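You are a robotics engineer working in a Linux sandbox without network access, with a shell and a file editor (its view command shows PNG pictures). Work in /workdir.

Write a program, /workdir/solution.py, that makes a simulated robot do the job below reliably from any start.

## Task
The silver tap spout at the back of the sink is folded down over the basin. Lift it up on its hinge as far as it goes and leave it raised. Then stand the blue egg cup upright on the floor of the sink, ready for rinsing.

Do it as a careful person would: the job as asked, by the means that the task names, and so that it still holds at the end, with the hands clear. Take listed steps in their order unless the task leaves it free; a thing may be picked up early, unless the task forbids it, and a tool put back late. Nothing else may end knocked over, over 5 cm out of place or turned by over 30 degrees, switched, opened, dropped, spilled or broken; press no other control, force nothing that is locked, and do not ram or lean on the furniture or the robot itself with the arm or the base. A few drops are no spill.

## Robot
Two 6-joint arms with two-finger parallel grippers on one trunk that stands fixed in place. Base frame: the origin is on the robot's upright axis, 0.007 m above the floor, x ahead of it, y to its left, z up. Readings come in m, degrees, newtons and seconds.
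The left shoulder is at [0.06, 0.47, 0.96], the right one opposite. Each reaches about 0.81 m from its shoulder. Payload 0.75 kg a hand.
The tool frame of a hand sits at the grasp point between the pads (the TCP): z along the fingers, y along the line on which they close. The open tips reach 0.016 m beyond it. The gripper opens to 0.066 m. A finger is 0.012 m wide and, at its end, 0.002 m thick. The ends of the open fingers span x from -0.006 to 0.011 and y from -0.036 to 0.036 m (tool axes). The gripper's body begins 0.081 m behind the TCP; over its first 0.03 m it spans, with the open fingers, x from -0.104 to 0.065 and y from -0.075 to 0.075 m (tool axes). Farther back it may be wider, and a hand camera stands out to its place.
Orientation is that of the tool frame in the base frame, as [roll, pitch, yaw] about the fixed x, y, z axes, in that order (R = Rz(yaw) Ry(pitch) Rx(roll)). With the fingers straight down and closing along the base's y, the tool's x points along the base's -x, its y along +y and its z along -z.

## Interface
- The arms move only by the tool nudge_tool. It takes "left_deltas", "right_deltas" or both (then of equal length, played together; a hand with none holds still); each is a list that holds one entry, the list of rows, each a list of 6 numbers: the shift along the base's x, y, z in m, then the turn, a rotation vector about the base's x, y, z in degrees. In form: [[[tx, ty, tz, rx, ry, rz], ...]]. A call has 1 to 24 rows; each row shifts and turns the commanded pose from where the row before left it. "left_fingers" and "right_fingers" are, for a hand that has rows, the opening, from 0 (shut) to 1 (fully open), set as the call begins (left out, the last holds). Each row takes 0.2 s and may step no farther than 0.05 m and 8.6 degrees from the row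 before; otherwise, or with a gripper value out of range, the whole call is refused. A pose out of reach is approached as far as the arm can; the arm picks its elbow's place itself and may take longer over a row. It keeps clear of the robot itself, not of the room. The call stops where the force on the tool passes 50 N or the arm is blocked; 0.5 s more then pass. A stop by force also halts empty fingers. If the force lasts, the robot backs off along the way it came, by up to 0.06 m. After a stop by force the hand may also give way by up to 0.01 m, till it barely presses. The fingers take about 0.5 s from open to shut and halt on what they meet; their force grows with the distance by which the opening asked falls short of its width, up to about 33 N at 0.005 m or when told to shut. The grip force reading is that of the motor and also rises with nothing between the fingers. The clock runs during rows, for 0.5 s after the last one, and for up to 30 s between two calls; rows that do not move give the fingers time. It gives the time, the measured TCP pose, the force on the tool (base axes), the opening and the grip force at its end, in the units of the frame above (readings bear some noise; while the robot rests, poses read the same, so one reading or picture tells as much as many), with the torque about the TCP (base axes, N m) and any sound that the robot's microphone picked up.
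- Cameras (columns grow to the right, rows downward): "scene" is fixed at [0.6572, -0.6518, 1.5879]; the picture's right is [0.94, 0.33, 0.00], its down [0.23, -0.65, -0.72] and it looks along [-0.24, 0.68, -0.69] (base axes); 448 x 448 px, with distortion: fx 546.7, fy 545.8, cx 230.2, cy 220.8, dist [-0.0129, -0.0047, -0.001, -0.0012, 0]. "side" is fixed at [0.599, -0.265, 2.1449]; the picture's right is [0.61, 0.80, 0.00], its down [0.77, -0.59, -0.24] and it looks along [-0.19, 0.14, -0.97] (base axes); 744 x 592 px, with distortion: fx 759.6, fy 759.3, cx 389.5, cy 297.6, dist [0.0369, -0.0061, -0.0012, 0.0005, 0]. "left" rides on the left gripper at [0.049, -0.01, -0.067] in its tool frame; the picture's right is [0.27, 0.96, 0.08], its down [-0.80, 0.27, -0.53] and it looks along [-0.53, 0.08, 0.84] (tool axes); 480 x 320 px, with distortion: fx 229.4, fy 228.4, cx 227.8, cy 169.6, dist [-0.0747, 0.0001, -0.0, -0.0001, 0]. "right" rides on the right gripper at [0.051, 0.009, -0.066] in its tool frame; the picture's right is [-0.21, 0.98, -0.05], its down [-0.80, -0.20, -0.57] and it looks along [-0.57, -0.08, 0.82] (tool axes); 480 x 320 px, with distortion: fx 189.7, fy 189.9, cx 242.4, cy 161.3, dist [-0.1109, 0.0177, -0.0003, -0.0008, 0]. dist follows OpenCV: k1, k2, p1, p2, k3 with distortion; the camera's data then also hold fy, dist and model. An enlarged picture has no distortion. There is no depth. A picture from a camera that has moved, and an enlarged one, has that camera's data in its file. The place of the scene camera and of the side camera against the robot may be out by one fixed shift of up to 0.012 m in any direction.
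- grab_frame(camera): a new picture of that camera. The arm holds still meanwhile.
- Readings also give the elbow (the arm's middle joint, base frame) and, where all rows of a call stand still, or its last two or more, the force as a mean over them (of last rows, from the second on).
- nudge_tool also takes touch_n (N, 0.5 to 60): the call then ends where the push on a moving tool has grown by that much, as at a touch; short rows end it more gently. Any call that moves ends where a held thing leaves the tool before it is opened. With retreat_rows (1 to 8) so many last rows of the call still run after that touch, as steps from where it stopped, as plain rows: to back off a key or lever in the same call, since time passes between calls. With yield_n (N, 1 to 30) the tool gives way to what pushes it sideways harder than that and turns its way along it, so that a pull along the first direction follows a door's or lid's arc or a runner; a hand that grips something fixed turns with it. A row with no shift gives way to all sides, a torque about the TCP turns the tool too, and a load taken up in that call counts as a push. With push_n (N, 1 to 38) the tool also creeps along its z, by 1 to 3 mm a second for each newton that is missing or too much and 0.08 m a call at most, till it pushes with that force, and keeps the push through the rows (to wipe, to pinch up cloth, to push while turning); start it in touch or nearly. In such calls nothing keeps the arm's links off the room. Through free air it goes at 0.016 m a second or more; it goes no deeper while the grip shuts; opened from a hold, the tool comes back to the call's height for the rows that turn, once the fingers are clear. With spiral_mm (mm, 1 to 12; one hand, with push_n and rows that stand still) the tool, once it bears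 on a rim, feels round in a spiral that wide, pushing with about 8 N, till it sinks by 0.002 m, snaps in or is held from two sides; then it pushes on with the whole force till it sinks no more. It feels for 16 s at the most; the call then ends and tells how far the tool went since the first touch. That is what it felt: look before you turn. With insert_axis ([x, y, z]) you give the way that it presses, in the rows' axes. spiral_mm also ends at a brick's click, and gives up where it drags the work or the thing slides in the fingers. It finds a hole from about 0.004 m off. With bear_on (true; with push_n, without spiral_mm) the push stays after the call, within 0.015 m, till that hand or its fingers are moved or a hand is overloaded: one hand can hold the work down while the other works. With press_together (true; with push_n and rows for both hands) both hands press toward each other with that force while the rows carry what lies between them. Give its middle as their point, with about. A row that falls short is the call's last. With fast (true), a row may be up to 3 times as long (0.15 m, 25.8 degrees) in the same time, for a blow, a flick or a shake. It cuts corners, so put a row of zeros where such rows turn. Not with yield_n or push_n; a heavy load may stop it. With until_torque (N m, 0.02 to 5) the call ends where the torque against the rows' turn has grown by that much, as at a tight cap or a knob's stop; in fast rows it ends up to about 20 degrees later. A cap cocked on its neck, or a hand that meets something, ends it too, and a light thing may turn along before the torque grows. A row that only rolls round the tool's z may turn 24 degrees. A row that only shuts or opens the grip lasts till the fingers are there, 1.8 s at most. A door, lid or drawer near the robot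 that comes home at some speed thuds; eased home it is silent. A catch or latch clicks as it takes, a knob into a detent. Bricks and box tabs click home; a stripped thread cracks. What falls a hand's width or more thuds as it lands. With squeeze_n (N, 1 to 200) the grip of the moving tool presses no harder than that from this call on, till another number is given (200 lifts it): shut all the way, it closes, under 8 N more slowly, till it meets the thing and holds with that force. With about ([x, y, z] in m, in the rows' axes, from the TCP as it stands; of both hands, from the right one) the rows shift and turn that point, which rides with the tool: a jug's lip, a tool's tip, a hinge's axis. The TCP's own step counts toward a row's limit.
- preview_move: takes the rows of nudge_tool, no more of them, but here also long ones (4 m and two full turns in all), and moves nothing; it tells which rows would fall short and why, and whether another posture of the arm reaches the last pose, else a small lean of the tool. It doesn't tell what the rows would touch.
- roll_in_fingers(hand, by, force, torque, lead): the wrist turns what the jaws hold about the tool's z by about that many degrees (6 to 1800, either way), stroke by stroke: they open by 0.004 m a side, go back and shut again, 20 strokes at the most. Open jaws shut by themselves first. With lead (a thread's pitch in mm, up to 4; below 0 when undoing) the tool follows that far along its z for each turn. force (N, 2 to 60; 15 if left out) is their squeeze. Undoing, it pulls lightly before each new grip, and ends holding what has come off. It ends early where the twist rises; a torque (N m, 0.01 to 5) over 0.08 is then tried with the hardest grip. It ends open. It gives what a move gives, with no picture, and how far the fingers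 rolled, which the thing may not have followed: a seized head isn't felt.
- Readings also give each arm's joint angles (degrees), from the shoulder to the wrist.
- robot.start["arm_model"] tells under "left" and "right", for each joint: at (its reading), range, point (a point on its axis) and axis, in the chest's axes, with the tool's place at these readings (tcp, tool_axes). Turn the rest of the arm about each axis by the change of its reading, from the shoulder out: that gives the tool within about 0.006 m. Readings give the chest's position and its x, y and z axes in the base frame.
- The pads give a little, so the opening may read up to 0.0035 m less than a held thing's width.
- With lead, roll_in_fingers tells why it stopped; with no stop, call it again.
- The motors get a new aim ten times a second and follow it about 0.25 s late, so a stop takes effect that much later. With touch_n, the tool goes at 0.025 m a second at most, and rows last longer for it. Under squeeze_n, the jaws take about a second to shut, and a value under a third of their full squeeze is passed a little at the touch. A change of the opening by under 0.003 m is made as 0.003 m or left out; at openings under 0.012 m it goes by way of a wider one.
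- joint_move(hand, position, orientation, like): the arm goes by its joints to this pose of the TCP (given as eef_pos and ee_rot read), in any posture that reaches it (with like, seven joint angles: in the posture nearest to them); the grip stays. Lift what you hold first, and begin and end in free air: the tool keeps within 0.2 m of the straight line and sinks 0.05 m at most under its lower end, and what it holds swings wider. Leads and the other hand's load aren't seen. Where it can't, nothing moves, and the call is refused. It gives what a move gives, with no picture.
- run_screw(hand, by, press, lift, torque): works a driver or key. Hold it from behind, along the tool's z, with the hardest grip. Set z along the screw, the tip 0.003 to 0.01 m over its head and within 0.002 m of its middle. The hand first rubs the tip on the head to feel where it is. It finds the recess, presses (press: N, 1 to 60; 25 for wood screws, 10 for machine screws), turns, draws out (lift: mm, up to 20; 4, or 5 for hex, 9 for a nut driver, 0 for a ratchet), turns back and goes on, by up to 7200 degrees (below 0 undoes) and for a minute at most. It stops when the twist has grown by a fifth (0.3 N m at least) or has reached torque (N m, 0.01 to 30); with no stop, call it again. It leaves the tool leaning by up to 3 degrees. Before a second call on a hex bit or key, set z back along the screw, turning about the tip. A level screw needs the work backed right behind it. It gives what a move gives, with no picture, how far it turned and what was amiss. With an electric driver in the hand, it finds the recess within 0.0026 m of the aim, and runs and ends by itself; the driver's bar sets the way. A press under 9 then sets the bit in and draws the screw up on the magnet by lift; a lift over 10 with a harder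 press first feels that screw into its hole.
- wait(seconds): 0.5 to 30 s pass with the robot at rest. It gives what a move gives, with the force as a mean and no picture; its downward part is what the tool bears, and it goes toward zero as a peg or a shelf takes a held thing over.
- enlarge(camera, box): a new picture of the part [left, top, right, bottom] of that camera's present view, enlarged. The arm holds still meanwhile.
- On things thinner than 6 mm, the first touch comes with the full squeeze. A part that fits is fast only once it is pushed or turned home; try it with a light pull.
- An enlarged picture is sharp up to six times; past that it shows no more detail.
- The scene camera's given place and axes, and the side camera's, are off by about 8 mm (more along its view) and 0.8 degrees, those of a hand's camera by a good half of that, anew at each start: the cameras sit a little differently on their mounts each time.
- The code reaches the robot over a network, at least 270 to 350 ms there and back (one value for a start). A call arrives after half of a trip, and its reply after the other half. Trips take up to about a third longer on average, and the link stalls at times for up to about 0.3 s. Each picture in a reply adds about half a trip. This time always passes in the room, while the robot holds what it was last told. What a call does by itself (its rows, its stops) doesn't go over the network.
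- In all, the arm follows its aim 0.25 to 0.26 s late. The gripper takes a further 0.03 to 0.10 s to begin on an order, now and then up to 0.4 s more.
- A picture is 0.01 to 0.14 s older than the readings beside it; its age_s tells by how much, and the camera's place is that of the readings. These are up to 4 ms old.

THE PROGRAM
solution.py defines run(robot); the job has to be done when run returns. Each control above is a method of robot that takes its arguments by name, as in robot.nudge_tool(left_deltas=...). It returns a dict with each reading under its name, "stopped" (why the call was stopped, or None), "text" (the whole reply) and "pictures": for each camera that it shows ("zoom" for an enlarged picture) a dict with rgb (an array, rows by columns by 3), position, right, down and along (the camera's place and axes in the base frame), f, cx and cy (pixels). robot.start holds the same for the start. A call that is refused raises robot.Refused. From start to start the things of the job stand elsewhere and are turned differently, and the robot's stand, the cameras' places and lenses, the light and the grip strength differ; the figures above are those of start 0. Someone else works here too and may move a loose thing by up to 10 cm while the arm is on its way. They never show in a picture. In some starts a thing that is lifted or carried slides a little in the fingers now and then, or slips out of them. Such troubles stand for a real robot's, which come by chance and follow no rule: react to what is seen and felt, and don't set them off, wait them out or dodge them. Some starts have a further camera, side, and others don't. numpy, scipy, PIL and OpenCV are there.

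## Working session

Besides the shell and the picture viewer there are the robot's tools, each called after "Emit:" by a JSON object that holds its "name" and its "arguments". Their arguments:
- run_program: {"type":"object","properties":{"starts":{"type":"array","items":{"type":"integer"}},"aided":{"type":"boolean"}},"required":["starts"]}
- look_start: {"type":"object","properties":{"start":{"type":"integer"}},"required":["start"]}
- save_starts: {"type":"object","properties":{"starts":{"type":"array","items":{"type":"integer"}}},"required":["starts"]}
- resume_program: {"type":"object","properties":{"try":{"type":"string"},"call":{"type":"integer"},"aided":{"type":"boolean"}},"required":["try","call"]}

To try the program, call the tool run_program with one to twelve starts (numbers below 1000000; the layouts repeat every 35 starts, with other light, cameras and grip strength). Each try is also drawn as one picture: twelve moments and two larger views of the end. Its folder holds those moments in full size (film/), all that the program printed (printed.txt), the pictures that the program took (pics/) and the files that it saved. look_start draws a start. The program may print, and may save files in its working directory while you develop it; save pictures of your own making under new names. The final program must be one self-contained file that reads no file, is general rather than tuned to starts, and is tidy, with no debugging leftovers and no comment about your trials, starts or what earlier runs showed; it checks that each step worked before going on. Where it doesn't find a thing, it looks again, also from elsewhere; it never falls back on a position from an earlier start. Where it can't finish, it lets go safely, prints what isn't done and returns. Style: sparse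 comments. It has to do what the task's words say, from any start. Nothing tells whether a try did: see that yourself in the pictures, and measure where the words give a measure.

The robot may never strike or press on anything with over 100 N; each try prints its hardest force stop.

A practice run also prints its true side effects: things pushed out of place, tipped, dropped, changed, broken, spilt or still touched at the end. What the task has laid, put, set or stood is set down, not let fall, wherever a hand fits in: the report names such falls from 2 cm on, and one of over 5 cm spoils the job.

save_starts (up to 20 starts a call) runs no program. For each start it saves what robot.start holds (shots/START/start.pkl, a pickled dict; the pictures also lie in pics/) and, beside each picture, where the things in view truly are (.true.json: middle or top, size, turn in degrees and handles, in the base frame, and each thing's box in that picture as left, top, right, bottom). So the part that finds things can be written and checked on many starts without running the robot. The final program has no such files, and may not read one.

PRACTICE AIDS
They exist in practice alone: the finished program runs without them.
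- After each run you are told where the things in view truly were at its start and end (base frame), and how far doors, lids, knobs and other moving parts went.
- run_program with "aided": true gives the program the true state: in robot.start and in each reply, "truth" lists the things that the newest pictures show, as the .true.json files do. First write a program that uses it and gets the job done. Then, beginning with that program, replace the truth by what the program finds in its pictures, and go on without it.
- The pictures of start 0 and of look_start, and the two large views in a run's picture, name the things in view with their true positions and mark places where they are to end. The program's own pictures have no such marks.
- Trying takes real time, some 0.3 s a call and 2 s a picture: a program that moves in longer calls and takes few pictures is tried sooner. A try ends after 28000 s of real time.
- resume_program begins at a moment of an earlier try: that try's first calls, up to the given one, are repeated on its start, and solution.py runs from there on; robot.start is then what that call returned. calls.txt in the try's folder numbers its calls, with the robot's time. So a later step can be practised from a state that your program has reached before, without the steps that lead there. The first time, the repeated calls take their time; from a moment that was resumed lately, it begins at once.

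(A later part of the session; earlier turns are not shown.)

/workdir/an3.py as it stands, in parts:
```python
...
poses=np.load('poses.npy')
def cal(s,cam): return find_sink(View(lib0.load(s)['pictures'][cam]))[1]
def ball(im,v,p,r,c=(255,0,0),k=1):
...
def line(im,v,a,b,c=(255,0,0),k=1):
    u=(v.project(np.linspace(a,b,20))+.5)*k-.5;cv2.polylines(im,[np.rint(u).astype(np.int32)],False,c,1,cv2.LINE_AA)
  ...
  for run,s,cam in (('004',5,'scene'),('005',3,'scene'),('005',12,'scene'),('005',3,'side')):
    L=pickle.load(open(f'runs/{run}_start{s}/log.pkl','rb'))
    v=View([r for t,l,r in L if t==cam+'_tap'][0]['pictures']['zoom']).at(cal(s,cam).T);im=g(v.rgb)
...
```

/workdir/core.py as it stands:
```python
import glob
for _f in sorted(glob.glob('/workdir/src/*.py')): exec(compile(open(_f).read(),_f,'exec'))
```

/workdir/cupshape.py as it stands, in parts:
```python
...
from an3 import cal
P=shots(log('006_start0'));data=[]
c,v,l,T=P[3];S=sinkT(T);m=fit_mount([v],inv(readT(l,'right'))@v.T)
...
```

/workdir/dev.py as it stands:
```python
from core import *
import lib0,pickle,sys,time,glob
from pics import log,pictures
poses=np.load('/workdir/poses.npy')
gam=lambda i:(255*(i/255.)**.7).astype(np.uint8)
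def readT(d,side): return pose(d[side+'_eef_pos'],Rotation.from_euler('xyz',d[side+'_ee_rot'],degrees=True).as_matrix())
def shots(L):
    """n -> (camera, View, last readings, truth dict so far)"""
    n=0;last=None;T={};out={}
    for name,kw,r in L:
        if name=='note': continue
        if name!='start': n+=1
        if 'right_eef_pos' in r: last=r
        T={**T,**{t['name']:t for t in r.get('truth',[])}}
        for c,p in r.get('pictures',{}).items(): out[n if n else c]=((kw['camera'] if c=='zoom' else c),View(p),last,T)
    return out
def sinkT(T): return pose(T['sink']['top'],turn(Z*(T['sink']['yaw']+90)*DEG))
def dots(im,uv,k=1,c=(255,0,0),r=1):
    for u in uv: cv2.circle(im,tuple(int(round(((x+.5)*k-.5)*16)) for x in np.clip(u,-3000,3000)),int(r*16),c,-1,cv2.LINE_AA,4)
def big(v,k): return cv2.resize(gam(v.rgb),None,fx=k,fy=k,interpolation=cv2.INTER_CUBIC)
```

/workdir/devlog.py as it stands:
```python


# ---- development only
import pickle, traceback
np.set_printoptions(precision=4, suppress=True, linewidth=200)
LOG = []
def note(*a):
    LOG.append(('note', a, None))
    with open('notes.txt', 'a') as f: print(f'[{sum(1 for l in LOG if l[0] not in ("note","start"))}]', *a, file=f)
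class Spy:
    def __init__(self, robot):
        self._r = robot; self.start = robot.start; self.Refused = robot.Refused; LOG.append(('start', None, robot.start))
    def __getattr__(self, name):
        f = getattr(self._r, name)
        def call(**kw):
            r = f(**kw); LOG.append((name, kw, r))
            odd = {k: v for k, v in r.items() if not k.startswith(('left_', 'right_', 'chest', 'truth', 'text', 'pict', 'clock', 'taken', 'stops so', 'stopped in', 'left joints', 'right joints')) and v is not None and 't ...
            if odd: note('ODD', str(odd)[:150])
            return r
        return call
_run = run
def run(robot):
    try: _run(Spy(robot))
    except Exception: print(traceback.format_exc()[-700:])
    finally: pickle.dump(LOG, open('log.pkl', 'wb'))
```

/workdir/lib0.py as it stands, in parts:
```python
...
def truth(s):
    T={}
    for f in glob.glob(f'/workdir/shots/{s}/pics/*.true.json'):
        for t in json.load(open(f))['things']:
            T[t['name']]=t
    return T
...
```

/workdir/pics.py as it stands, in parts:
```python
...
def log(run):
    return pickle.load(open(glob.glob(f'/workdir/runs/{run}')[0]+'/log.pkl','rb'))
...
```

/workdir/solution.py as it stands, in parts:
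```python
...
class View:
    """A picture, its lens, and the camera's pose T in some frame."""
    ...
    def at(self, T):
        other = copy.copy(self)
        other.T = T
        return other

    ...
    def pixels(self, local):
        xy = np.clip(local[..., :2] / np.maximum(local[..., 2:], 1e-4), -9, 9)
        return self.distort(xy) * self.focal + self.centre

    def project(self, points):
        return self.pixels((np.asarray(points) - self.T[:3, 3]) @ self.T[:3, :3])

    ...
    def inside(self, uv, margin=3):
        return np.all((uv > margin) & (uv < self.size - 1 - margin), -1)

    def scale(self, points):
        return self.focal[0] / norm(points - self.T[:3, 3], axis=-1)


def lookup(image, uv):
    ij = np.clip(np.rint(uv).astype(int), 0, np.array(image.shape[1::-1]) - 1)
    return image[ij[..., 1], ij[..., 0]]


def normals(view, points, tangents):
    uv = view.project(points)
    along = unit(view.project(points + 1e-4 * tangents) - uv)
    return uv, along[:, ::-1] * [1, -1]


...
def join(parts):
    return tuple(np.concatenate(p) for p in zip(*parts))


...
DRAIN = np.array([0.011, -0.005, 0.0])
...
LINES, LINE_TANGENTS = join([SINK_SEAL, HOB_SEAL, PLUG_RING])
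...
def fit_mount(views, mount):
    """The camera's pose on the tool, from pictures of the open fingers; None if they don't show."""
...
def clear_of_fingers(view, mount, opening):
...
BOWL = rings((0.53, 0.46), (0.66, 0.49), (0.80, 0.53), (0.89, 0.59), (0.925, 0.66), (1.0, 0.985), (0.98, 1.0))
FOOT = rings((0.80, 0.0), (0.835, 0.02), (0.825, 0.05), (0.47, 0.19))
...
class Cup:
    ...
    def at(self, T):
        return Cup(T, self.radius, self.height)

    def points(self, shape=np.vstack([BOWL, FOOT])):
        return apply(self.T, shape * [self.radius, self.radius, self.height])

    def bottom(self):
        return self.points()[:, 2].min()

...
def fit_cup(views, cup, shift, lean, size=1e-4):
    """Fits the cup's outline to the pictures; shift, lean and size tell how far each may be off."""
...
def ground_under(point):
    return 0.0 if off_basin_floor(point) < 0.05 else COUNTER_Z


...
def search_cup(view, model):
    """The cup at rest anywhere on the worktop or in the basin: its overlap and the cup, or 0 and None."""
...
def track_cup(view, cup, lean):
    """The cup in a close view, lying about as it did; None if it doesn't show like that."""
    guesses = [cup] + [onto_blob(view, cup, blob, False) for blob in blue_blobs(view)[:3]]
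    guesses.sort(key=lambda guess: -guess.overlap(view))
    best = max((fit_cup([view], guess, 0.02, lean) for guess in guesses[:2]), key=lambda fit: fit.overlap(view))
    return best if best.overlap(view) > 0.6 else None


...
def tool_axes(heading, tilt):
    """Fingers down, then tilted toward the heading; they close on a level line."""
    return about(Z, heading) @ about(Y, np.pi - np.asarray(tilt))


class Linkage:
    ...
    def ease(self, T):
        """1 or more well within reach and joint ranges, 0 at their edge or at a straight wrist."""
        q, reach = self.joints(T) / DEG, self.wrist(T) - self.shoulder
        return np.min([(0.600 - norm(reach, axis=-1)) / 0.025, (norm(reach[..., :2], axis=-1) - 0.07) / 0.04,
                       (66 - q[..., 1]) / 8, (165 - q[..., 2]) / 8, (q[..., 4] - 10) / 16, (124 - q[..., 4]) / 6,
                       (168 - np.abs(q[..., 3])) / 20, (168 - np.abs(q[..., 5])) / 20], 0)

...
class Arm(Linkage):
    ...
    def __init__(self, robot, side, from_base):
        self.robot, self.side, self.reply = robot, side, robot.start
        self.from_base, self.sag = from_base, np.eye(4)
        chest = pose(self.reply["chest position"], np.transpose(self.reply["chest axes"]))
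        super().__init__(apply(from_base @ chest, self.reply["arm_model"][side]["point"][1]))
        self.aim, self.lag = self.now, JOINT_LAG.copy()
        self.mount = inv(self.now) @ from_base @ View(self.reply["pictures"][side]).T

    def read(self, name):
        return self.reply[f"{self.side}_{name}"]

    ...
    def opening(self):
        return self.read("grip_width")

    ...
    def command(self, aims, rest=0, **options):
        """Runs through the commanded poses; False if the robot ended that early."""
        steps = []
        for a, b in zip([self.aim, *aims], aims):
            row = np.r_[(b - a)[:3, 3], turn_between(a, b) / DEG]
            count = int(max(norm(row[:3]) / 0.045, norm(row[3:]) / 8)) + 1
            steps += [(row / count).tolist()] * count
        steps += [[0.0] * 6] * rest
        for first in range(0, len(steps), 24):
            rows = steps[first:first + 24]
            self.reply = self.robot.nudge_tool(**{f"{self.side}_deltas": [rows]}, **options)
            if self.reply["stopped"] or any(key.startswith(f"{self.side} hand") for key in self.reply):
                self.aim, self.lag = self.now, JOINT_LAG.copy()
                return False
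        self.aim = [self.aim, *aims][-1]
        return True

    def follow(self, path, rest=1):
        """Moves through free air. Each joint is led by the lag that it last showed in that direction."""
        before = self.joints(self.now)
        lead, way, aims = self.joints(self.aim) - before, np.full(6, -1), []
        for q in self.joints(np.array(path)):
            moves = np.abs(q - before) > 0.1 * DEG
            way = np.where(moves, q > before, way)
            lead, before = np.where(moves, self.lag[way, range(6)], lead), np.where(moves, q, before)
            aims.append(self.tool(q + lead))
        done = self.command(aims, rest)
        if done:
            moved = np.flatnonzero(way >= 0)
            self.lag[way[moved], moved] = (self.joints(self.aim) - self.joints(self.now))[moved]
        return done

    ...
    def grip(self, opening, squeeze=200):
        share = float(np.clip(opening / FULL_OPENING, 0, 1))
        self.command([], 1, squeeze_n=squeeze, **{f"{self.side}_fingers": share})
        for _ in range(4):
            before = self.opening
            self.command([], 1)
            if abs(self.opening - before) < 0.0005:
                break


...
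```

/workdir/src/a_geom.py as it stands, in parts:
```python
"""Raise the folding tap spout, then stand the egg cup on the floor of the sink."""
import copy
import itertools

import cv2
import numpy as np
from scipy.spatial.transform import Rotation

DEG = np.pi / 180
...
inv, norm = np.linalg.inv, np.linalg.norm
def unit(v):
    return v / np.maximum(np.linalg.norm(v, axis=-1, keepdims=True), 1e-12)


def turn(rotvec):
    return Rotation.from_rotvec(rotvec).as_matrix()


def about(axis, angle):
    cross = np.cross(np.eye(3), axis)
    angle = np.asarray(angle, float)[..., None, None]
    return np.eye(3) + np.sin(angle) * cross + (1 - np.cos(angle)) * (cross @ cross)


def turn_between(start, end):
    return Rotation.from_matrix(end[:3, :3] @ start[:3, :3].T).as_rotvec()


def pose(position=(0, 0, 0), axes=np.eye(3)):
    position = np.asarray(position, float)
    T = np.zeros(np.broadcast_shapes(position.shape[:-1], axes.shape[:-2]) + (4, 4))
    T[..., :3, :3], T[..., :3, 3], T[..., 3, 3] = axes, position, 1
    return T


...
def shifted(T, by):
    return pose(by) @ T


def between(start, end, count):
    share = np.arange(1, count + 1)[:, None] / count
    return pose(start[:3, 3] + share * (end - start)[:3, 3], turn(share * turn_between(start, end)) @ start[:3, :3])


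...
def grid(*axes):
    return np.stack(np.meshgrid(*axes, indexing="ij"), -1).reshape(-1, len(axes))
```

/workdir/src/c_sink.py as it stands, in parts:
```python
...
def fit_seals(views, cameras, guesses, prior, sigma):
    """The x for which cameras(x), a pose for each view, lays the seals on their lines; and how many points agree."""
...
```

```bash
cd /workdir
cat > src/d_room.py <<'EOF'


# ---------------------------------------------------------------- the furniture and the spout

HINGE = np.array([0.217, -0.0314, 0.141])
SPOUT_LENGTH, SPOUT_TRAVEL = 0.155, 52 * DEG
COUNTER_FRONT, COUNTER_BACK, COUNTER_END = -0.218, 0.285, -0.28
BASIN_WALL = np.array([[-1, 0], [0.012, 0], [0.034, 0.018], [0.053, 0.10], [0.072, 0.122], [3, 0.122]])
CHAIN_END = np.array([0.13, -0.08, 0.0])
BOXES = np.array([[[-0.220, -1.2, 0.0], [-0.196, -0.28, 1.5]],        # locker door
                  [[-0.252, -0.34, 0.22], [-0.22, -0.30, 0.30]],      # its latch
                  [[-0.055, 0.285, 0.0], [0.150, 0.745, 0.152]],      # pan support
                  [[0.190, -0.13, 0.0], [0.245, 0.16, 0.168]],        # tap body and valve
                  [[0.100, 0.100, 0.17], [0.225, 0.166, 0.245]],      # hand shower
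                  [[0.000, -0.02, 0.0], [0.022, 0.005, 0.024]],       # ring of the plug
                  [[0.285, -1.2, 0.0], [1.0, 1.5, 1.5]]])             # back wall


def off_basin_floor(points):
    q = np.abs(points[..., :2] - [0, -0.004]) - [0.090, 0.113]
    return norm(np.maximum(q, 0), axis=-1) + np.minimum(q.max(-1), 0)


def distance_to_segment(points, a, b):
    t = np.clip((points - a) @ (b - a) / ((b - a) @ (b - a)), 0, 1)
    return norm(points - a - t[..., None] * (b - a), axis=-1)


def distance_to_furniture(points):
    section = np.stack([off_basin_floor(points), points[..., 2]], -1)
    nearest = np.min([distance_to_segment(section, a, b) for a, b in zip(BASIN_WALL, BASIN_WALL[1:])], 0)
    nearest *= np.sign(section[..., 1] - np.interp(section[..., 0], *BASIN_WALL.T))
    for low, high in BOXES:
        q = np.maximum(low - points, points - high)
        nearest = np.minimum(nearest, norm(np.maximum(q, 0), axis=-1) + np.minimum(q.max(-1), 0))
    return nearest


def along_spout(angle, distance):
    return HINGE + np.multiply.outer(distance, [-np.cos(angle), 0, np.sin(angle)])


def spout_outline(angle, eye):
    distance = np.linspace(0.05, SPOUT_LENGTH, 18)
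    middles, radii = along_spout(angle, distance), np.interp(distance, [0.03, SPOUT_LENGTH], [0.015, 0.011])
    axis, sight = along_spout(angle, 1.0) - HINGE, unit(middles[-1] - eye)
    across = unit(np.cross(axis, sight))
    a = np.linspace(0.15, np.pi - 0.15, 10)
    out = np.outer(np.cos(a), across) + np.outer(np.sin(a), np.cross(sight, across))
    flanks = [(middles + side * np.outer(radii, across), np.tile(axis, (len(radii), 1))) for side in (1, -1)]
    return join(flanks + [(middles[-1] + radii[-1] * out, np.cross(sight, out))])


def spout_scores(view, angles):
    slope = np.stack(np.gradient(cv2.GaussianBlur(view.shade, (0, 0), 0.8))[::-1], -1)
    slope /= norm(slope, axis=-1, keepdims=True) + 0.015
    scores = []
    for angle in angles:
        uv, normal = normals(view, *spout_outline(angle, view.T[:3, 3]))
        play = np.linspace(-1, 1, 5)[:, None, None] * (0.5 + 0.0015 * view.scale(HINGE)) * normal
        edge = ((lookup(slope, uv + play) * normal).sum(-1) ** 6).max(0)
        scores.append(np.where(view.inside(uv) & lookup(view.clear, uv), edge, 0.1).mean())
    return np.array(scores)


def find_spout(views):
    """How far the spout is raised; None if no angle stands out."""
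    angles = np.arange(-4, 60) * DEG
    scores = sum(spout_scores(view, angles) for view in views)
    best = angles[scores.argmax()]
    return best if scores.max() > scores[np.abs(angles - best) > 8 * DEG].max() + 0.06 else None
EOF
cat > src/f_arm.py <<'EOF'


# ---------------------------------------------------------------- the arms

UPPER_ARM, UPPER_BEND, FOREARM, HAND_LENGTH, FULL_OPENING = 0.30585, 0.19595, 0.30, 0.1998, 0.066
TOOL_ON_WRIST = turn(Y * np.pi / 2)
TUCKED = np.array([-42, 113, 0, 109]) * DEG
JOINT_LAG = np.array([[-0.1, -1.4, -0.9, -0.2, -0.2, -0.2], [0.25, 0.4, -0.2, 0.2, 0.3, 0.2]]) * DEG
FINGER_BALLS = np.array([[0.003, 0.035, 0.010, 0.007], [0.001, 0.040, -0.006, 0.012], [0, 0.045, -0.026, 0.019],
                         [-0.002, 0.052, -0.055, 0.027], [-0.002, 0.049, -0.088, 0.030],
                         [0.053, 0.012, -0.072, 0.018]])
HAND_BALLS = np.vstack([FINGER_BALLS, FINGER_BALLS * [1, -1, 1, 1], [-0.080, 0, -0.115, 0.036],
                        [-0.040, 0, -0.115, 0.025], [0, 0, -0.125, 0.040], [0, 0, -0.165, 0.035]])
ARM_RADII = np.r_[np.full(6, 0.04), 0.05, 0.062, 0.065, np.full(5, 0.045)]


class Stuck(Exception):
    """The job can't go on."""


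def tool_axes(heading, tilt):
    """Fingers down, then tilted toward the heading; they close on a level line."""
    return about(Z, heading) @ about(Y, np.pi - np.asarray(tilt))


def backed(T, by):
    return T @ pose(-by * Z)


class Linkage:
    def __init__(self, shoulder):
        self.shoulder = shoulder

    def elbow(self, q):
        return self.shoulder + about(Z, q[..., 0]) @ about(Y, q[..., 1] + UPPER_BEND) @ Z * UPPER_ARM

    def forearm(self, q):
        return about(Z, q[..., 0]) @ about(Y, q[..., 1] + q[..., 2] - np.pi / 2)

    def tool(self, q):
        forearm = self.forearm(q)
        axes = forearm @ about(X, q[..., 3]) @ about(Y, q[..., 4]) @ about(X, q[..., 5]) @ TOOL_ON_WRIST
        return pose(self.elbow(q) + FOREARM * forearm @ X + HAND_LENGTH * axes @ Z, axes)

    def wrist(self, T):
        return T[..., :3, 3] - HAND_LENGTH * T[..., :3, 2]

    def bearing(self, points):
        way = points - self.shoulder
        return np.arctan2(way[..., 1], way[..., 0])

    def joints(self, T):
        x, y, z = np.moveaxis(self.wrist(T) - self.shoulder, -1, 0)
        span = np.clip(np.sqrt(x * x + y * y + z * z), 0.05, UPPER_ARM + FOREARM - 1e-6)
        rise = np.arccos((UPPER_ARM ** 2 + span ** 2 - FOREARM ** 2) / (2 * UPPER_ARM * span))
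        fold = np.arccos((span ** 2 - UPPER_ARM ** 2 - FOREARM ** 2) / (2 * UPPER_ARM * FOREARM))
        q = np.stack([np.arctan2(y, x), np.arctan2(np.hypot(x, y), z) - rise - UPPER_BEND, fold + UPPER_BEND], -1)
        W = np.swapaxes(self.forearm(q), -1, -2) @ T[..., :3, :3] @ TOOL_ON_WRIST.T
        return np.concatenate([q, np.stack([np.arctan2(W[..., 1, 0], -W[..., 2, 0]),
                                            np.arccos(np.clip(W[..., 0, 0], -1, 1)),
                                            np.arctan2(W[..., 0, 1], W[..., 0, 2])], -1)], -1)

    def ease(self, T):
        """1 or more well within reach and joint ranges, 0 at their edge or at a straight wrist."""
        q, reach = self.joints(T) / DEG, self.wrist(T) - self.shoulder
        return np.min([(0.600 - norm(reach, axis=-1)) / 0.025, (norm(reach[..., :2], axis=-1) - 0.07) / 0.04,
                       (66 - q[..., 1]) / 8, (160 - q[..., 2]) / 8, (q[..., 4] - 10) / 16, (124 - q[..., 4]) / 6,
                       (168 - np.abs(q[..., 3])) / 20, (168 - np.abs(q[..., 5])) / 20], 0)

    def balls(self, T, load=()):
        """Centres and radii of balls that cover the open hand, its load and the arm."""
        hand = np.vstack([HAND_BALLS, *load])
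        on_hand = hand[:, :3] @ np.swapaxes(T[..., :3, :3], -1, -2) + T[..., None, :3, 3]
        elbow = self.elbow(self.joints(T))
        links = [np.linspace(self.wrist(T), elbow, 9, axis=-2), np.linspace(self.shoulder, elbow, 5, False, axis=-2)]
        return np.concatenate([on_hand, *links], -2), np.r_[hand[:, 3], ARM_RADII]


class Arm(Linkage):
    """An arm in the sink's frame. Its joints stand at their readings plus offset; aim is what they were told."""

    def __init__(self, robot, side, sink):
        self.robot, self.side, self.reply = robot, side, robot.start
        self.as_read = Linkage(np.add(self.reply["chest position"], self.reply["arm_model"][side]["point"][1]))
        super().__init__((self.as_read.shoulder - sink[:3]) @ about(Z, sink[3]))
        self.offset = np.r_[-sink[3], np.zeros(5)]
        self.aim, self.lag, self.calibrated = self.readings, JOINT_LAG.copy(), False
        view = View(self.reply["pictures"][side])
        self.mount = inv(self.as_read.tool(self.readings)) @ view.T
        self.last_view = self.placed(view)

    def read(self, name):
        return np.array(self.reply[f"{self.side}_{name}"])

    @property
    def readings(self):
        axes = Rotation.from_euler("xyz", self.read("ee_rot"), degrees=True).as_matrix()
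        return self.as_read.joints(pose(self.read("eef_pos"), axes))

    @property
    def now(self):
        return self.tool(self.readings + self.offset)

    def placed(self, view):
        view.clear = clear_of_fingers(view, self.mount, self.read("grip_width"))
        return view.at(self.now @ self.mount)

    def look(self):
        self.last_view = self.placed(View(self.robot.grab_frame(camera=self.side)["pictures"][self.side]))
        return self.last_view

    def calibrate(self, views, readings):
        """Fits the camera's mount, the shoulder's place and the joints' offsets to views of the sink."""
        mount = fit_mount(views, self.mount)
        if mount is None:
            return
        for view in views:
            view.clear = clear_of_fingers(view, mount, FULL_OPENING)

        def cameras(x):
            return [Linkage(x[..., :3]).tool(q + x[..., 3:9]) @ pose(axes=turn(x[..., 9:])) @ mount for q in readings]

        prior = np.r_[self.shoulder, self.offset, 0, 0, 0]
        sigma = np.r_[0.01, 0.01, 0.008, np.array([0.9, 0.6, 0.7, 2, 1.5, 1.7, 0.2, 0.2, 0.2]) * DEG]
        guesses = prior + 1.2 * sigma * np.random.default_rng(0).normal(size=(8000, len(prior)))
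        x, agree = fit_seals(views, cameras, guesses, prior, sigma)
        note('calib', agree, len(views), (x - prior)[:3] * 1e3, ((x - prior)[3:] / DEG).round(1))  #DEV
        if agree > 30 * len(views):
            self.shoulder, self.offset, self.mount = x[:3], x[3:9], pose(axes=turn(x[9:])) @ mount
            self.calibrated = True

    def command(self, aims, rest=0, **options):
        """Runs through commanded joint angles; False if the robot ended that early."""
        poses, steps = self.as_read.tool(np.array([self.aim, *aims])), []
        for a, b in zip(poses, poses[1:]):
            row = np.r_[(b - a)[:3, 3], turn_between(a, b) / DEG]
            count = int(max(norm(row[:3]) / 0.045, norm(row[3:]) / 8)) + 1
            steps += [(row / count).tolist()] * count
        steps += [[0.0] * 6] * rest
        for first in range(0, len(steps), 24):
            self.reply = self.robot.nudge_tool(**{f"{self.side}_deltas": [steps[first:first + 24]]}, **options)
            short = [text for key, text in self.reply.items() if key.startswith(f"{self.side} hand")]
            row = re.search(r"row (\d+)", str(short))
            if self.reply["stopped"]:
                self.aim, self.lag = self.readings, JOINT_LAG.copy()
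                return False
            if row:
                T = poses[0]
                for step in np.array(steps[:first + int(row[1])]):
                    T = pose(T[:3, 3] + step[:3], turn(step[3:] * DEG) @ T[:3, :3])
                self.aim = self.as_read.joints(T)
                return False
        self.aim = [self.aim, *aims][-1]
        return True

    def follow(self, path):
        """Moves through free air. Each joint is led by the lag that it last showed in that direction."""
        before = self.readings
        lead, way, aims = self.aim - before, np.full(6, -1), []
        for q in self.joints(np.array(path)) - self.offset:
            moves = np.abs(q - before) > 0.1 * DEG
            way = np.where(moves, q > before, way)
            lead, before = np.where(moves, self.lag[way, range(6)], lead), np.where(moves, q, before)
            aims.append(q + lead)
        if not self.command(aims, rest=1):
            return False
        for j in np.flatnonzero(way >= 0):
            usual = JOINT_LAG[way[j], j]
            self.lag[way[j], j] = np.clip((self.aim - self.readings)[j], usual - 3.5 * DEG, usual + 3.5 * DEG)
        note('   move', self.side[0], len(aims), self.now[:3, 3], 'err', ((self.now - path[-1])[:3, 3] * 1e3).round(1), (turn_between(path[-1], self.now) / DEG).round(1), 'q', (self.readings / DEG).round(), 'lag', ((self.aim - self.readings) / DEG).round(1))  #DEV
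        return True

    def straight(self, goal, step=0.01):
        return self.follow(between(self.now, goal, int(apart(self.now, goal) / step) + 1))

    def settle(self, goal, within):
        for _ in range(5):
            if not within < apart(self.now, goal) < 0.035 or not self.follow([goal]):
                break
        return apart(self.now, goal) < within + 0.004

    def push(self, shift, rows=1):
        """Shifts the commanded pose, whether the hand can follow or not."""
        T = self.as_read.tool(self.aim)
        turned = about(Z, -self.offset[0]) @ shift
        return self.command(self.as_read.joints(between(T, shifted(T, turned), rows)))

    def grip(self, squeeze):
        """Shuts the fingers with that force, or opens them at 0, and gives the opening."""
        self.command([], 2, squeeze_n=squeeze or 200, **{f"{self.side}_fingers": 0.0 if squeeze else 1.0})
        for _ in range(4):
            before = self.read("grip_width")
            self.command([], 1)
            if abs(self.read("grip_width") - before) < 0.0005:
                break
        return self.read("grip_width")
EOF
cat > src/g_plan.py <<'EOF'


# ---------------------------------------------------------------- planning

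STANDOFF = 0.085
FLOOR = grid(np.arange(-0.06, 0.061, 0.02), np.arange(-0.08, 0.081, 0.02), [0.0])
SPOTS = FLOOR[distance_to_segment(FLOOR, DRAIN, CHAIN_END) > 0.062]


def on_cup(cup, heading, slant):
    """The tool's pose on the cup's bowl; for a standing cup the slant is the tool's tilt."""
    return backed(cup.T @ pose(0.27 * cup.height * Z, tool_axes(heading, slant)), -0.005)


def on_spout(angle, tilt):
    return pose(along_spout(angle, 0.133), tool_axes(0.0, tilt)) @ pose([0.002, 0, 0.004])


class Planner:
    """Knows where the spout, the cup and the arms are, and finds poses and ways that keep clear of them."""

    def __init__(self, arms):
        self.arms, self.spout, self.cup, self.held = arms, 0.0, None, None

    def margin(self, arm, T, gap=0.022, ignore=()):
        """1 or more where the arm is at ease and keeps the gap (its small parts half of it); 0 where it touches."""
        load = []
        if self.held and "cup" not in ignore:
            load = np.pad(self.held.points(np.vstack([BOWL[-40::5], FOOT[:40:5]])), ((0, 0), (0, 1)))
        centres, radii = arm.balls(T, load)
        distances = [distance_to_furniture(centres)]
        if "spout" not in ignore:
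            distances.append(distance_to_segment(centres, HINGE, along_spout(self.spout, SPOUT_LENGTH)) - 0.014)
        if self.cup and "cup" not in ignore:
            distances.append(distance_to_segment(centres, *self.cup.points(np.outer([-0.3, 0.3], Z))) - 0.029)
        for other in self.arms:
            if other is not arm:
                chain = other.now[:3, 3], other.wrist(other.now), other.elbow(other.joints(other.now))
                distances += [distance_to_segment(centres, *chain[k:k + 2]) - r for k, r in enumerate((0.11, 0.06))]
        gaps = (np.min(distances, 0) - radii) / np.where(radii < 0.015, gap / 2, gap)
        return np.minimum(gaps.min(-1), arm.ease(T))

    def route(self, arm, goal):
        """A way in joint angles over raised or tucked poses, as short as keeping clear allows."""
        ends = np.array([arm.now, goal])
        detours = np.array([shifted(backed(T, back), up * Z)
                            for T in ends for back in (0, 0.06) for up in (0.03, 0.08, 0.14, 0.2)])
        tucked = [np.r_[q[0], TUCKED, q[5]] for q in arm.joints(ends)]
        nodes = np.vstack([arm.joints(ends), tucked, arm.joints(detours[arm.ease(detours) > 0.2])])
        a, b = np.triu_indices(len(nodes), 1)
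        poses = arm.tool(np.linspace(nodes[a], nodes[b], 24, axis=1))
        margins = self.margin(arm, poses, 0.03 if arm.calibrated else 0.05)
        least = min(margins[0, 0], margins[0, -1], 0.45) - 0.15
        length = apart(poses[:, 1:], poses[:, :-1]).sum(1) + 0.05 * norm(nodes[a] - nodes[b], axis=1)
        cost = 0.02 + length * (1 + 40 * ((1 - margins).clip(0) ** 2).mean(1))
        costs = np.zeros((len(nodes), len(nodes)))
        costs[a, b] = cost * (margins.min(1) > least)
        following = dijkstra(costs, directed=False, indices=1, return_predecessors=True)[1]
        if following[0] < 0:
            raise Stuck(f"the {arm.side} arm finds no free way")
        stops = [0]
        while stops[-1] != 1:
            stops.append(following[stops[-1]])
        note('  route', stops, [round(margins[(a == min(i, j)) & (b == max(i, j))].min(), 2) for i, j in zip(stops, stops[1:])])  #DEV
        return nodes[stops]

    def travel(self, arm, goal, step=0.025):
        stops = self.route(arm, goal)
        dense = np.concatenate([np.linspace(a, b, 40) for a, b in zip(stops, stops[1:])])
        poses = arm.tool(dense)
        rows = np.maximum(apart(poses[1:], poses[:-1]) / step, np.abs(np.diff(dense, axis=0)).max(1) / (6 * DEG))
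        rows = np.r_[0, rows.cumsum()]
        marks = np.r_[np.arange(0.5, rows[-1] - 1, 1), rows[-1] - np.array([0.9, 0.4, 0.12, 0])]
        return arm.follow(arm.tool(np.column_stack([np.interp(marks, rows, q) for q in dense.T])))

    def tuck(self, arm):
        heading = 0.0 if arm.side == "left" else arm.bearing(0.15 * Y)
        return self.travel(arm, arm.tool(np.r_[heading, TUCKED, 0]))

    def lookout(self, arm, points, swing, tilt):
        """The free pose, turned so against the arm's own direction, from which the camera best sees the points."""
        places = grid(np.arange(-0.30, 0.03, 0.04), np.arange(-0.16, 0.45, 0.04), [0.24, 0.28, 0.32])
        T = pose(places, tool_axes(arm.bearing(places) + swing, tilt))
        eyes = T @ arm.mount
        local = (points - eyes[:, None, :3, 3]) @ eyes[:, :3, :3]
        uv = arm.last_view.pixels(local)
        seen = arm.last_view.inside(uv, 15) & lookup(arm.last_view.clear, uv)
        worth = (seen / np.maximum(norm(local, axis=-1), 0.25) ** 2).sum(1)
        margin = self.margin(arm, T, 0.03 if arm.calibrated else 0.06)
        best = np.argmax(worth / max(worth.max(), 1) - 0.3 * apart(T, arm.now) + 5 * np.minimum(margin, 1))
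        return T[best] if margin[best] > 0.6 else None

    def spout_tilt(self, arm):
        tilts = np.arange(40, 76, 2.5) * DEG
        arcs = np.array([[on_spout(angle, tilt) for angle in np.linspace(self.spout, 58 * DEG, 5)] for tilt in tilts])
        poses = np.concatenate([arcs, backed(arcs[:, [0, -1]], 0.07)], 1)
        margin = self.margin(arm, poses, ignore=["spout"]).min(1)
        note('spout margins', margin.round(1))  #DEV
        if margin.max() < 0.15:
            raise Stuck("the spout is out of reach")
        return tilts[np.argmax(np.minimum(margin, 1.3) - np.abs(tilts - 55 * DEG))]

    def stand(self, arm, held, tilts):
        """The best pose in which the held cup stands on the basin's floor, and its worth."""
        spot, swing, tilt = grid(np.arange(len(SPOTS)), np.arange(-70, 71, 10) * DEG, tilts).T
        spots = SPOTS[spot.astype(int)]
        axes = tool_axes(arm.bearing(spots) + swing, tilt)
        lean = np.arccos(np.clip(axes[:, 2] @ held.axis, -1, 1))
        foot = held.centre - held.axis * held.height / 2
        T = pose(spots - axes @ foot + np.outer(0.83 * held.radius * np.sin(lean), Z), axes)
        margin = self.margin(arm, np.array([T, shifted(T, 0.05 * Z), backed(T, 0.06)]), ignore=["cup"]).min(0)
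        worth = np.minimum(np.minimum(margin, 1 + 0.1 * margin), 1.3 - lean / (18 * DEG))
        effort = np.abs(arm.joints(T) - arm.joints(arm.now)).max(1)
        best = np.argmax(worth - 0.05 * effort + 0.8 * spots[:, 1] - 2 * norm(spots, axis=1))
        return T[best], worth[best]

    def grasp(self, arm):
        """The best grasp on the cup that also lets the arm stand it in the basin, and its worth."""
        options = []
        for slant in np.arange(20, 66, 5) * DEG:
            T = on_cup(self.cup, np.arange(0, 360, 7.5) * DEG, slant)
            poses = np.array([T, backed(T, STANDOFF), shifted(T, 0.04 * Z)])
            margin = self.margin(arm, poses, ignore=["cup"]).min(0)
            worth = np.minimum(margin, 1 + 0.1 * margin) - 0.05 * np.abs(arm.joints(T)[:, 3:6:2]).sum(1)
            best = T[worth.argmax()]
            if worth.max() > 0:
                standing = self.stand(arm, self.cup.at(inv(best) @ self.cup.T), [slant])[1]
                options.append((best, min(worth.max(), standing) - 0.3 * abs(slant - 45 * DEG)))
        return max(options, key=lambda option: option[1], default=(None, -1))
EOF
cat > src/h_job.py <<'EOF'


# ---------------------------------------------------------------- the job

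LOOKOUTS = np.array([[35, 5], [-40, 5], [10, 35], [-30, 35], [0, 15], [50, 25], [-15, -10], [-55, 20]]) * DEG
SPOUT_SQUEEZE, CUP_SQUEEZE = 18, 14


class Job(Planner):
    def __init__(self, robot):
        self.robot, self.cameras, self.shape = robot, {}, Cup(pose())
        sink = self.find_sink()
        self.left, self.right = Arm(robot, "left", sink), Arm(robot, "right", sink)
        super().__init__([self.right, self.left])

    def picture(self, camera):
        return View(self.robot.grab_frame(camera=camera)["pictures"][camera])

    def find_sink(self):
        pictures, places = self.robot.start["pictures"], []
        for camera in [name for name in ("scene", "side") if name in pictures]:
            found = find_sink(View(pictures[camera])) or find_sink(self.picture(camera))
            if found:
                places.append(found[0])
                self.cameras[camera] = found[1]
        if not places:
            raise Stuck("no camera shows the sink")
        return np.mean(places, 0)

    def placed(self, view, camera):
        """A fixed camera's view in the sink's frame, without the parts that the arms may hide."""
        view, hidden = view.at(self.cameras[camera].T), np.zeros(view.shade.shape, np.uint8)
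        for arm in self.arms:
            centres, radii = arm.balls(arm.now)
            for uv, radius in zip(view.project(centres).astype(int), radii * view.scale(centres)):
                cv2.circle(hidden, uv.tolist(), int(radius), 1, -1)
        view.clear = hidden == 0
        return view

    def overviews(self):
        return [self.placed(self.picture(camera), camera) for camera in self.cameras]

    def close_ups(self, point, reach):
        views = []
        for camera, view in self.cameras.items():
            uv, half = view.project(point), reach * view.scale(point)
            if view.inside(uv):
                box = np.clip([uv - half, uv + half], 0, view.size - 1).astype(int).ravel().tolist()
                views.append(self.placed(View(self.robot.enlarge(camera=camera, box=box)["pictures"]["zoom"]), camera))
        return views

    def tour(self, arm, points):
        """Views of the points from the hand's camera, each from another side."""
        for swing, tilt in LOOKOUTS:
            T = self.lookout(arm, points, swing, tilt)
            if T is not None and self.travel(arm, T):
                yield arm.look()

    def calibrate(self, arm):
        views, readings = [], []
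        for view in self.tour(arm, LINES[LINES[:, 0] < 0.05]):
            views.append(view)
            readings.append(arm.readings)
            if len(views) >= 4:
                arm.calibrate(views, readings)
            if arm.calibrated:
                return
        raise Stuck(f"the {arm.side} hand's camera doesn't find the sink")

    def prepare(self):
        self.cup = self.cup_from_afar()
        self.tuck(self.left)
        self.calibrate(self.right)

    # ---- the spout

    def see_spout(self):
        views = self.close_ups(along_spout(SPOUT_TRAVEL / 2, 0.1), 0.13)
        angle = find_spout(views) if views else None
        tour = self.tour(self.right, np.array([along_spout(a, SPOUT_LENGTH) for a in (0, SPOUT_TRAVEL)]))
        while angle is None:
            views.append(next(tour, None))
            if views[-1] is None:
                raise Stuck("no camera shows the spout")
            angle = find_spout(views)
        note('spout seen', angle / DEG, len(views))  #DEV
        self.spout = float(np.clip(angle, 0, SPOUT_TRAVEL))

    def swing_spout(self, arm):
        """Carries the pinched spout up its arc; True once it stands against its stop."""
        def angle_of_hand():
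            x, _, z = arm.now[:3, 3] - HINGE
            return np.arctan2(z, -x)

        radius, zero = norm((arm.now[:3, 3] - HINGE)[::2]), angle_of_hand() - self.spout
        angles, drags = [self.spout] * 2, [14.0]
        for _ in range(70):
            angle, near_end = angle_of_hand(), self.spout > SPOUT_TRAVEL - 13 * DEG
            step = 1.2 * DEG if near_end else 4 * DEG
            moved = arm.push(along_spout(angle + step, radius) - along_spout(angle, radius), 2)
            if arm.read("grip_width") < 0.012:
                return False
            self.spout = angle_of_hand() - zero
            angles.append(self.spout)
            force = -arm.read("ft_force") @ [np.sin(angle), 0, np.cos(angle)]
            note(f'  arc {self.spout / DEG:.1f} f {force:.0f}', arm.read('ft_force'), arm.read('grip_width'))  #DEV
            stalled = angles[-1] - angles[-3] < 0.5 * DEG and force > max(np.median(drags), 14) + 10
            if not moved or norm(arm.read("ft_force")) > 40 or (stalled and near_end):
                return self.spout > SPOUT_TRAVEL - 10 * DEG
            if angles[-1] - angles[-2] > step / 2:
                drags.append(force)
            if self.spout > SPOUT_TRAVEL + 10 * DEG:
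                break
        return False

    def raise_spout(self):
        arm = self.right
        self.see_spout()
        for attempt in range(4):
            grasp, at_stop = on_spout(self.spout, self.spout_tilt(arm)), False
            self.travel(arm, backed(grasp, 0.07))
            if arm.settle(backed(grasp, 0.07), 0.005) and arm.straight(grasp) and arm.settle(grasp, 0.002):
                if 0.017 < arm.grip(SPOUT_SQUEEZE + 8 * attempt) < 0.034:
                    note('pinched', arm.read('grip_width'), (arm.now - grasp)[:3, 3] * 1e3)  #DEV
                    at_stop = self.swing_spout(arm)
                arm.command([np.clip(arm.aim, *(arm.readings + np.sort(arm.lag, 0)))])
                arm.grip(0)
            arm.straight(backed(arm.now, 0.07))
            self.tuck(arm)
            self.see_spout()
            if at_stop and self.spout > SPOUT_TRAVEL - 5 * DEG:
                return
        raise Stuck("the spout doesn't come up to its stop")

    # ---- the egg cup

    def search(self, views):
        return max([(0.0, None)] + [search_cup(view, self.shape) for view in views], key=lambda found: found[0])

    def cup_from_afar(self):
        overlap, cup = self.search(self.overviews())
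        if overlap < 0.2:
            return None
        views = self.close_ups(cup.centre, 0.08)
        overlap, cup = self.search(views)
        if overlap < 0.6:
            return None
        views = [view for view in views if cup.overlap(view) > 0.5]
        cup = fit_cup(views, cup, [0.005, 0.005, 0.002], [0.01, 0.01, 0.1], 0.05)
        note('cup afar', round(overlap, 2), cup.centre, cup.axis.round(2), cup.radius * 2, cup.height)  #DEV
        if cup.lean < 10 * DEG:
            self.shape = cup
        return cup

    def find_cup(self, arm):
        self.cup = self.cup_from_afar()
        if self.cup is None:
            self.tuck(arm)
            self.cup = self.cup_from_afar()
        if self.cup is None:
            worktop = grid(np.arange(-0.2, 0.2, 0.05), [0.2, 0.28], [0.15])
            for view in itertools.chain(self.tour(arm, np.vstack([FLOOR[::4], worktop])), self.tour(arm, worktop)):
                overlap, cup = self.search([view])
                if overlap > 0.6:
                    self.cup = cup
                    return
            raise Stuck("no camera shows the egg cup")

    def see_cup(self, arm):
        """Looks at the cup from close by and gives how far it is from where it was thought to be."""
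        view, before = arm.look(), self.cup
        self.cup = track_cup(view, before, [0.02, 0.02, 0.2])
        if self.cup and abs(self.cup.bottom() - ground_under(self.cup.centre)) > 0.025:
            self.cup = None
        note('cup near', self.cup and (round(self.cup.overlap(view), 2), self.cup.centre, self.cup.axis.round(2), ((self.cup.centre - before.centre) * 1e3).round(1)))  #DEV
        return norm(self.cup.centre - before.centre) if self.cup else np.inf

    def see_held(self, arm):
        """Finds how the cup sits in the fingers; False if it has left them."""
        if arm.read("grip_width") < 0.012:
            return False
        view = arm.look().at(arm.mount)
        held = track_cup(view, self.held, 0.3)
        note('held', arm.read('grip_width'), held and (round(held.overlap(view), 2), (held.centre * 1e3).round(1), round(np.arctan2(-held.axis[0], -held.axis[2]) / DEG), round(held.axis[1], 2)))  #DEV
        self.held = held or self.held
        return True

    def pick_up(self, arm, grasp):
        reach = grasp[:3, 3] - self.cup.centre
        self.travel(arm, backed(grasp, STANDOFF))
        for back, within in ((0.05, 0.003), (0.0, 0.002), (0.0, 0.002)):
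            if self.see_cup(arm) > (0.025 if back else 0.008):
                return False
            grasp = pose(self.cup.centre + reach, grasp[:3, :3])
            goal = backed(grasp, back)
            if apart(arm.now, goal) > within and not (arm.straight(goal, 0.008) and arm.settle(goal, within)):
                return False
        width = arm.grip(CUP_SQUEEZE)
        if not 1.4 * self.cup.radius < width < 2.2 * self.cup.radius:
            self.cup = None
            return False
        self.cup, self.held = None, self.cup.at(inv(arm.now) @ self.cup.T)
        arm.straight(shifted(arm.now, 0.028 * Z), 0.007)
        return self.see_held(arm)

    def lower(self, arm):
        """Lowers the held cup till the floor takes it."""
        heights = [arm.now[2, 3]]
        for _ in range(22):
            if not arm.push(-0.003 * Z):
                return False
            heights.append(arm.now[2, 3])
            gap = self.held.at(arm.now @ self.held.T).bottom()
            note(f'  lower {gap * 1e3:.1f}', arm.read('ft_force'))  #DEV
            steps = 3 if gap < 0.006 else 6
            if len(heights) > steps and heights[-1 - steps] - heights[-1] < 0.002:
                return arm.push(0.002 * steps * Z)
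        return False

    def set_down(self, arm):
        for _ in range(4):
            planned = self.held
            slant = np.arctan2(-planned.axis[0], -planned.axis[2])
            goal, worth = self.stand(arm, planned, slant + np.arange(-15, 16, 5) * DEG)
            note('stand', round(worth, 2), goal[:3, 3], goal[:3, 2].round(2))  #DEV
            above = shifted(goal, 0.035 * Z)
            self.travel(arm, above, 0.02)
            if not self.see_held(arm):
                return False
            if norm(self.held.points() - planned.points(), axis=1).max() < 0.006 and apart(arm.now, above) < 0.02:
                break
        arm.straight(shifted(goal, 0.011 * Z), 0.006)
        return self.see_held(arm) and self.lower(arm)

    def let_go(self, arm):
        if self.held and arm.read("grip_width") > 0.012:
            self.cup = self.held.at(arm.now @ self.held.T)
        self.held = None
        arm.grip(0)
        arm.straight(backed(arm.now, 0.07), 0.007)

    def cup_stands(self):
        return bool(self.cup) and self.cup.lean < 8 * DEG and abs(self.cup.bottom()) < 0.012 \
            and off_basin_floor(self.cup.centre) < 0

    def stand_cup(self):
        arm = self.right
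        for _ in range(6):
            if self.cup is None:
                self.find_cup(arm)
            grasp, worth = self.grasp(arm)
            note('grasp', round(worth, 2), grasp is not None and grasp[:3, 2].round(2))  #DEV
            if worth < 0.15:
                raise Stuck("the egg cup is out of reach")
            placed = self.pick_up(arm, grasp) and self.set_down(arm)
            self.let_go(arm)
            if placed:
                self.cup = self.cup.at(pose(self.cup.centre))
                self.see_cup(arm)
                if self.cup_stands():
                    self.tuck(arm)
                    return
        raise Stuck("the egg cup doesn't stand")


def run(robot):
    left_to_do = ["raise the spout", "stand the egg cup in the sink"]
    try:
        job = Job(robot)
        job.prepare()
        job.raise_spout()
        left_to_do.pop(0)
        job.stand_cup()
        print("Done: the spout is raised and the egg cup stands in the sink.")
    except (Stuck, robot.Refused) as reason:
        print(f"Not done: {' and '.join(left_to_do)}, because {reason}.")
EOF
python3 - <<'EOF'
s=open('src/a_geom.py').read()
s=s.replace("import itertools\n","import itertools\nimport re\n").replace("from scipy.spatial","from scipy.sparse.csgraph import dijkstra\nfrom scipy.spatial")
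s=s.replace("def between(start","def apart(a, b):\n    return norm((a - b)[..., :3, 3], axis=-1)\n\n\ndef between(start")
open('src/a_geom.py','w').write(s)
s=open('core.py').read()
open('core.py','w').write("def note(*a): pass\n"+s)
EOF
cat > build.sh <<'EOF'
#!/bin/sh
# build.sh dev [extra.py] | build.sh final
cd /workdir
if [ "$1" = final ]; then cat src/*.py | grep -v '#DEV' > solution.py; else cat src/*.py $2 devlog.py > solution.py; fi
python3 -m py_compile solution.py && wc -l solution.py
EOF
chmod +x build.sh; ./build.sh dev
cat > t.py <<'EOF'
from dev import *
from an3 import cal
A=np.arange(-4,60)*DEG
def rep(v):
    sc=spout_scores(v,A);b=A[sc.argmax()];return f'{b/DEG:.0f}({sc.max():.2f},{sc[abs(A-b)>8*DEG].max():.2f})'
print({lib0.truth(s)['tap spout']['now'] for s in range(40)})
for cam in('scene','side'): print(cam,*[rep(cal(s,cam)) for s in range(40)])
P=shots(log('006_start0'));C={c:cal(0,c) for c in('scene','side')}
print(*[f"{52-T['tap spout']['now']:.0f}:"+rep(v.at(C[c].T)) for n,(c,v,l,T) in P.items() if c in C and n in(28,29,40,41,46,47,109,110,120,121,171,172)])
for run,s in(('005',0),('005',3),('005',12)):
    L=pickle.load(open(f'runs/{run}_start{s}/log.pkl','rb'))
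    print(*[rep(View([r for t,l,r in L if t==c+'_tap'][0]['pictures']['zoom']).at(cal(s,c).T)) for c in C])
EOF
python3 t.py
```

```text
1171 solution.py
{52.0}
scene 0(0.45,0.28) -1(0.44,0.18) -1(0.39,0.21) 2(0.42,0.32) 1(0.39,0.26) -4(0.45,0.21) -2(0.47,0.24) 1(0.34,0.25) 0(0.35,0.22) 1(0.39,0.23) 1(0.34,0.29) -2(0.46,0.25) 0(0.31,0.19) 0(0.36,0.21) 0(0.41,0.26) 3(0.44,0.26) -2(0.47,0.31) 1(0.51,0.29) -2(0.41,0.22) -2(0.46,0.32) 2(0.43,0.26) -1(0.41,0.32) -2(0.38,0.27) -1(0.40,0.32) -1(0.44,0.26) -3(0.51,0.27) 7(0.54,0.50) 0(0.39,0.24) -2(0.48,0.22) 0(0.33,0.25) -1(0.39,0.20) -1(0.46,0.25) -3(0.50,0.27) 1(0.44,0.25) -4(0.37,0.25) -1(0.47,0.26) -1(0.42,0.23) -1(0.47,0.23) -1(0.39,0.25) -1(0.41,0.31)
side -2(0.42,0.41) 57(0.45,0.41) -3(0.41,0.23) -2(0.46,0.24) -1(0.35,0.25) 10(0.46,0.44) 1(0.36,0.36) -3(0.41,0.39) 11(0.34,0.34) 6(0.38,0.34) 2(0.37,0.30) 7(0.30,0.28) 6(0.36,0.31) -1(0.40,0.29) -1(0.37,0.27) -4(0.51,0.34) -1(0.32,0.27) -1(0.50,0.26) 5(0.43,0.35) -4(0.37,0.28) -3(0.40,0.23) -4(0.38,0.36) -3(0.47,0.29) -4(0.39,0.32) -1(0.42,0.38) 28(0.31,0.29) -3(0.44,0.27) 2(0.32,0.30) -4(0.49,0.35) 5(0.41,0.30) -3(0.42,0.32) -4(0.42,0.41) 8(0.35,0.35) -2(0.47,0.27) -3(0.43,0.41) 6(0.45,0.36) -3(0.40,0.31) -1(0.47,0.23) -2(0.46,0.29) -3(0.36,0.33)
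10:10(0.49,0.26) 10:10(0.38,0.34) 30:31(0.49,0.31) 31:40(0.51,0.51) 43:45(0.51,0.25) 43:48(0.49,0.40) 52:53(0.42,0.19) 52:59(0.50,0.40) 52:53(0.41,0.19) 52:59(0.50,0.40) 52:53(0.42,0.19) 52:59(0.50,0.39)
0(0.44,0.27) 20(0.41,0.41)
-1(0.37,0.29) -2(0.38,0.24)
-2(0.34,0.21) 8(0.35,0.25)
```

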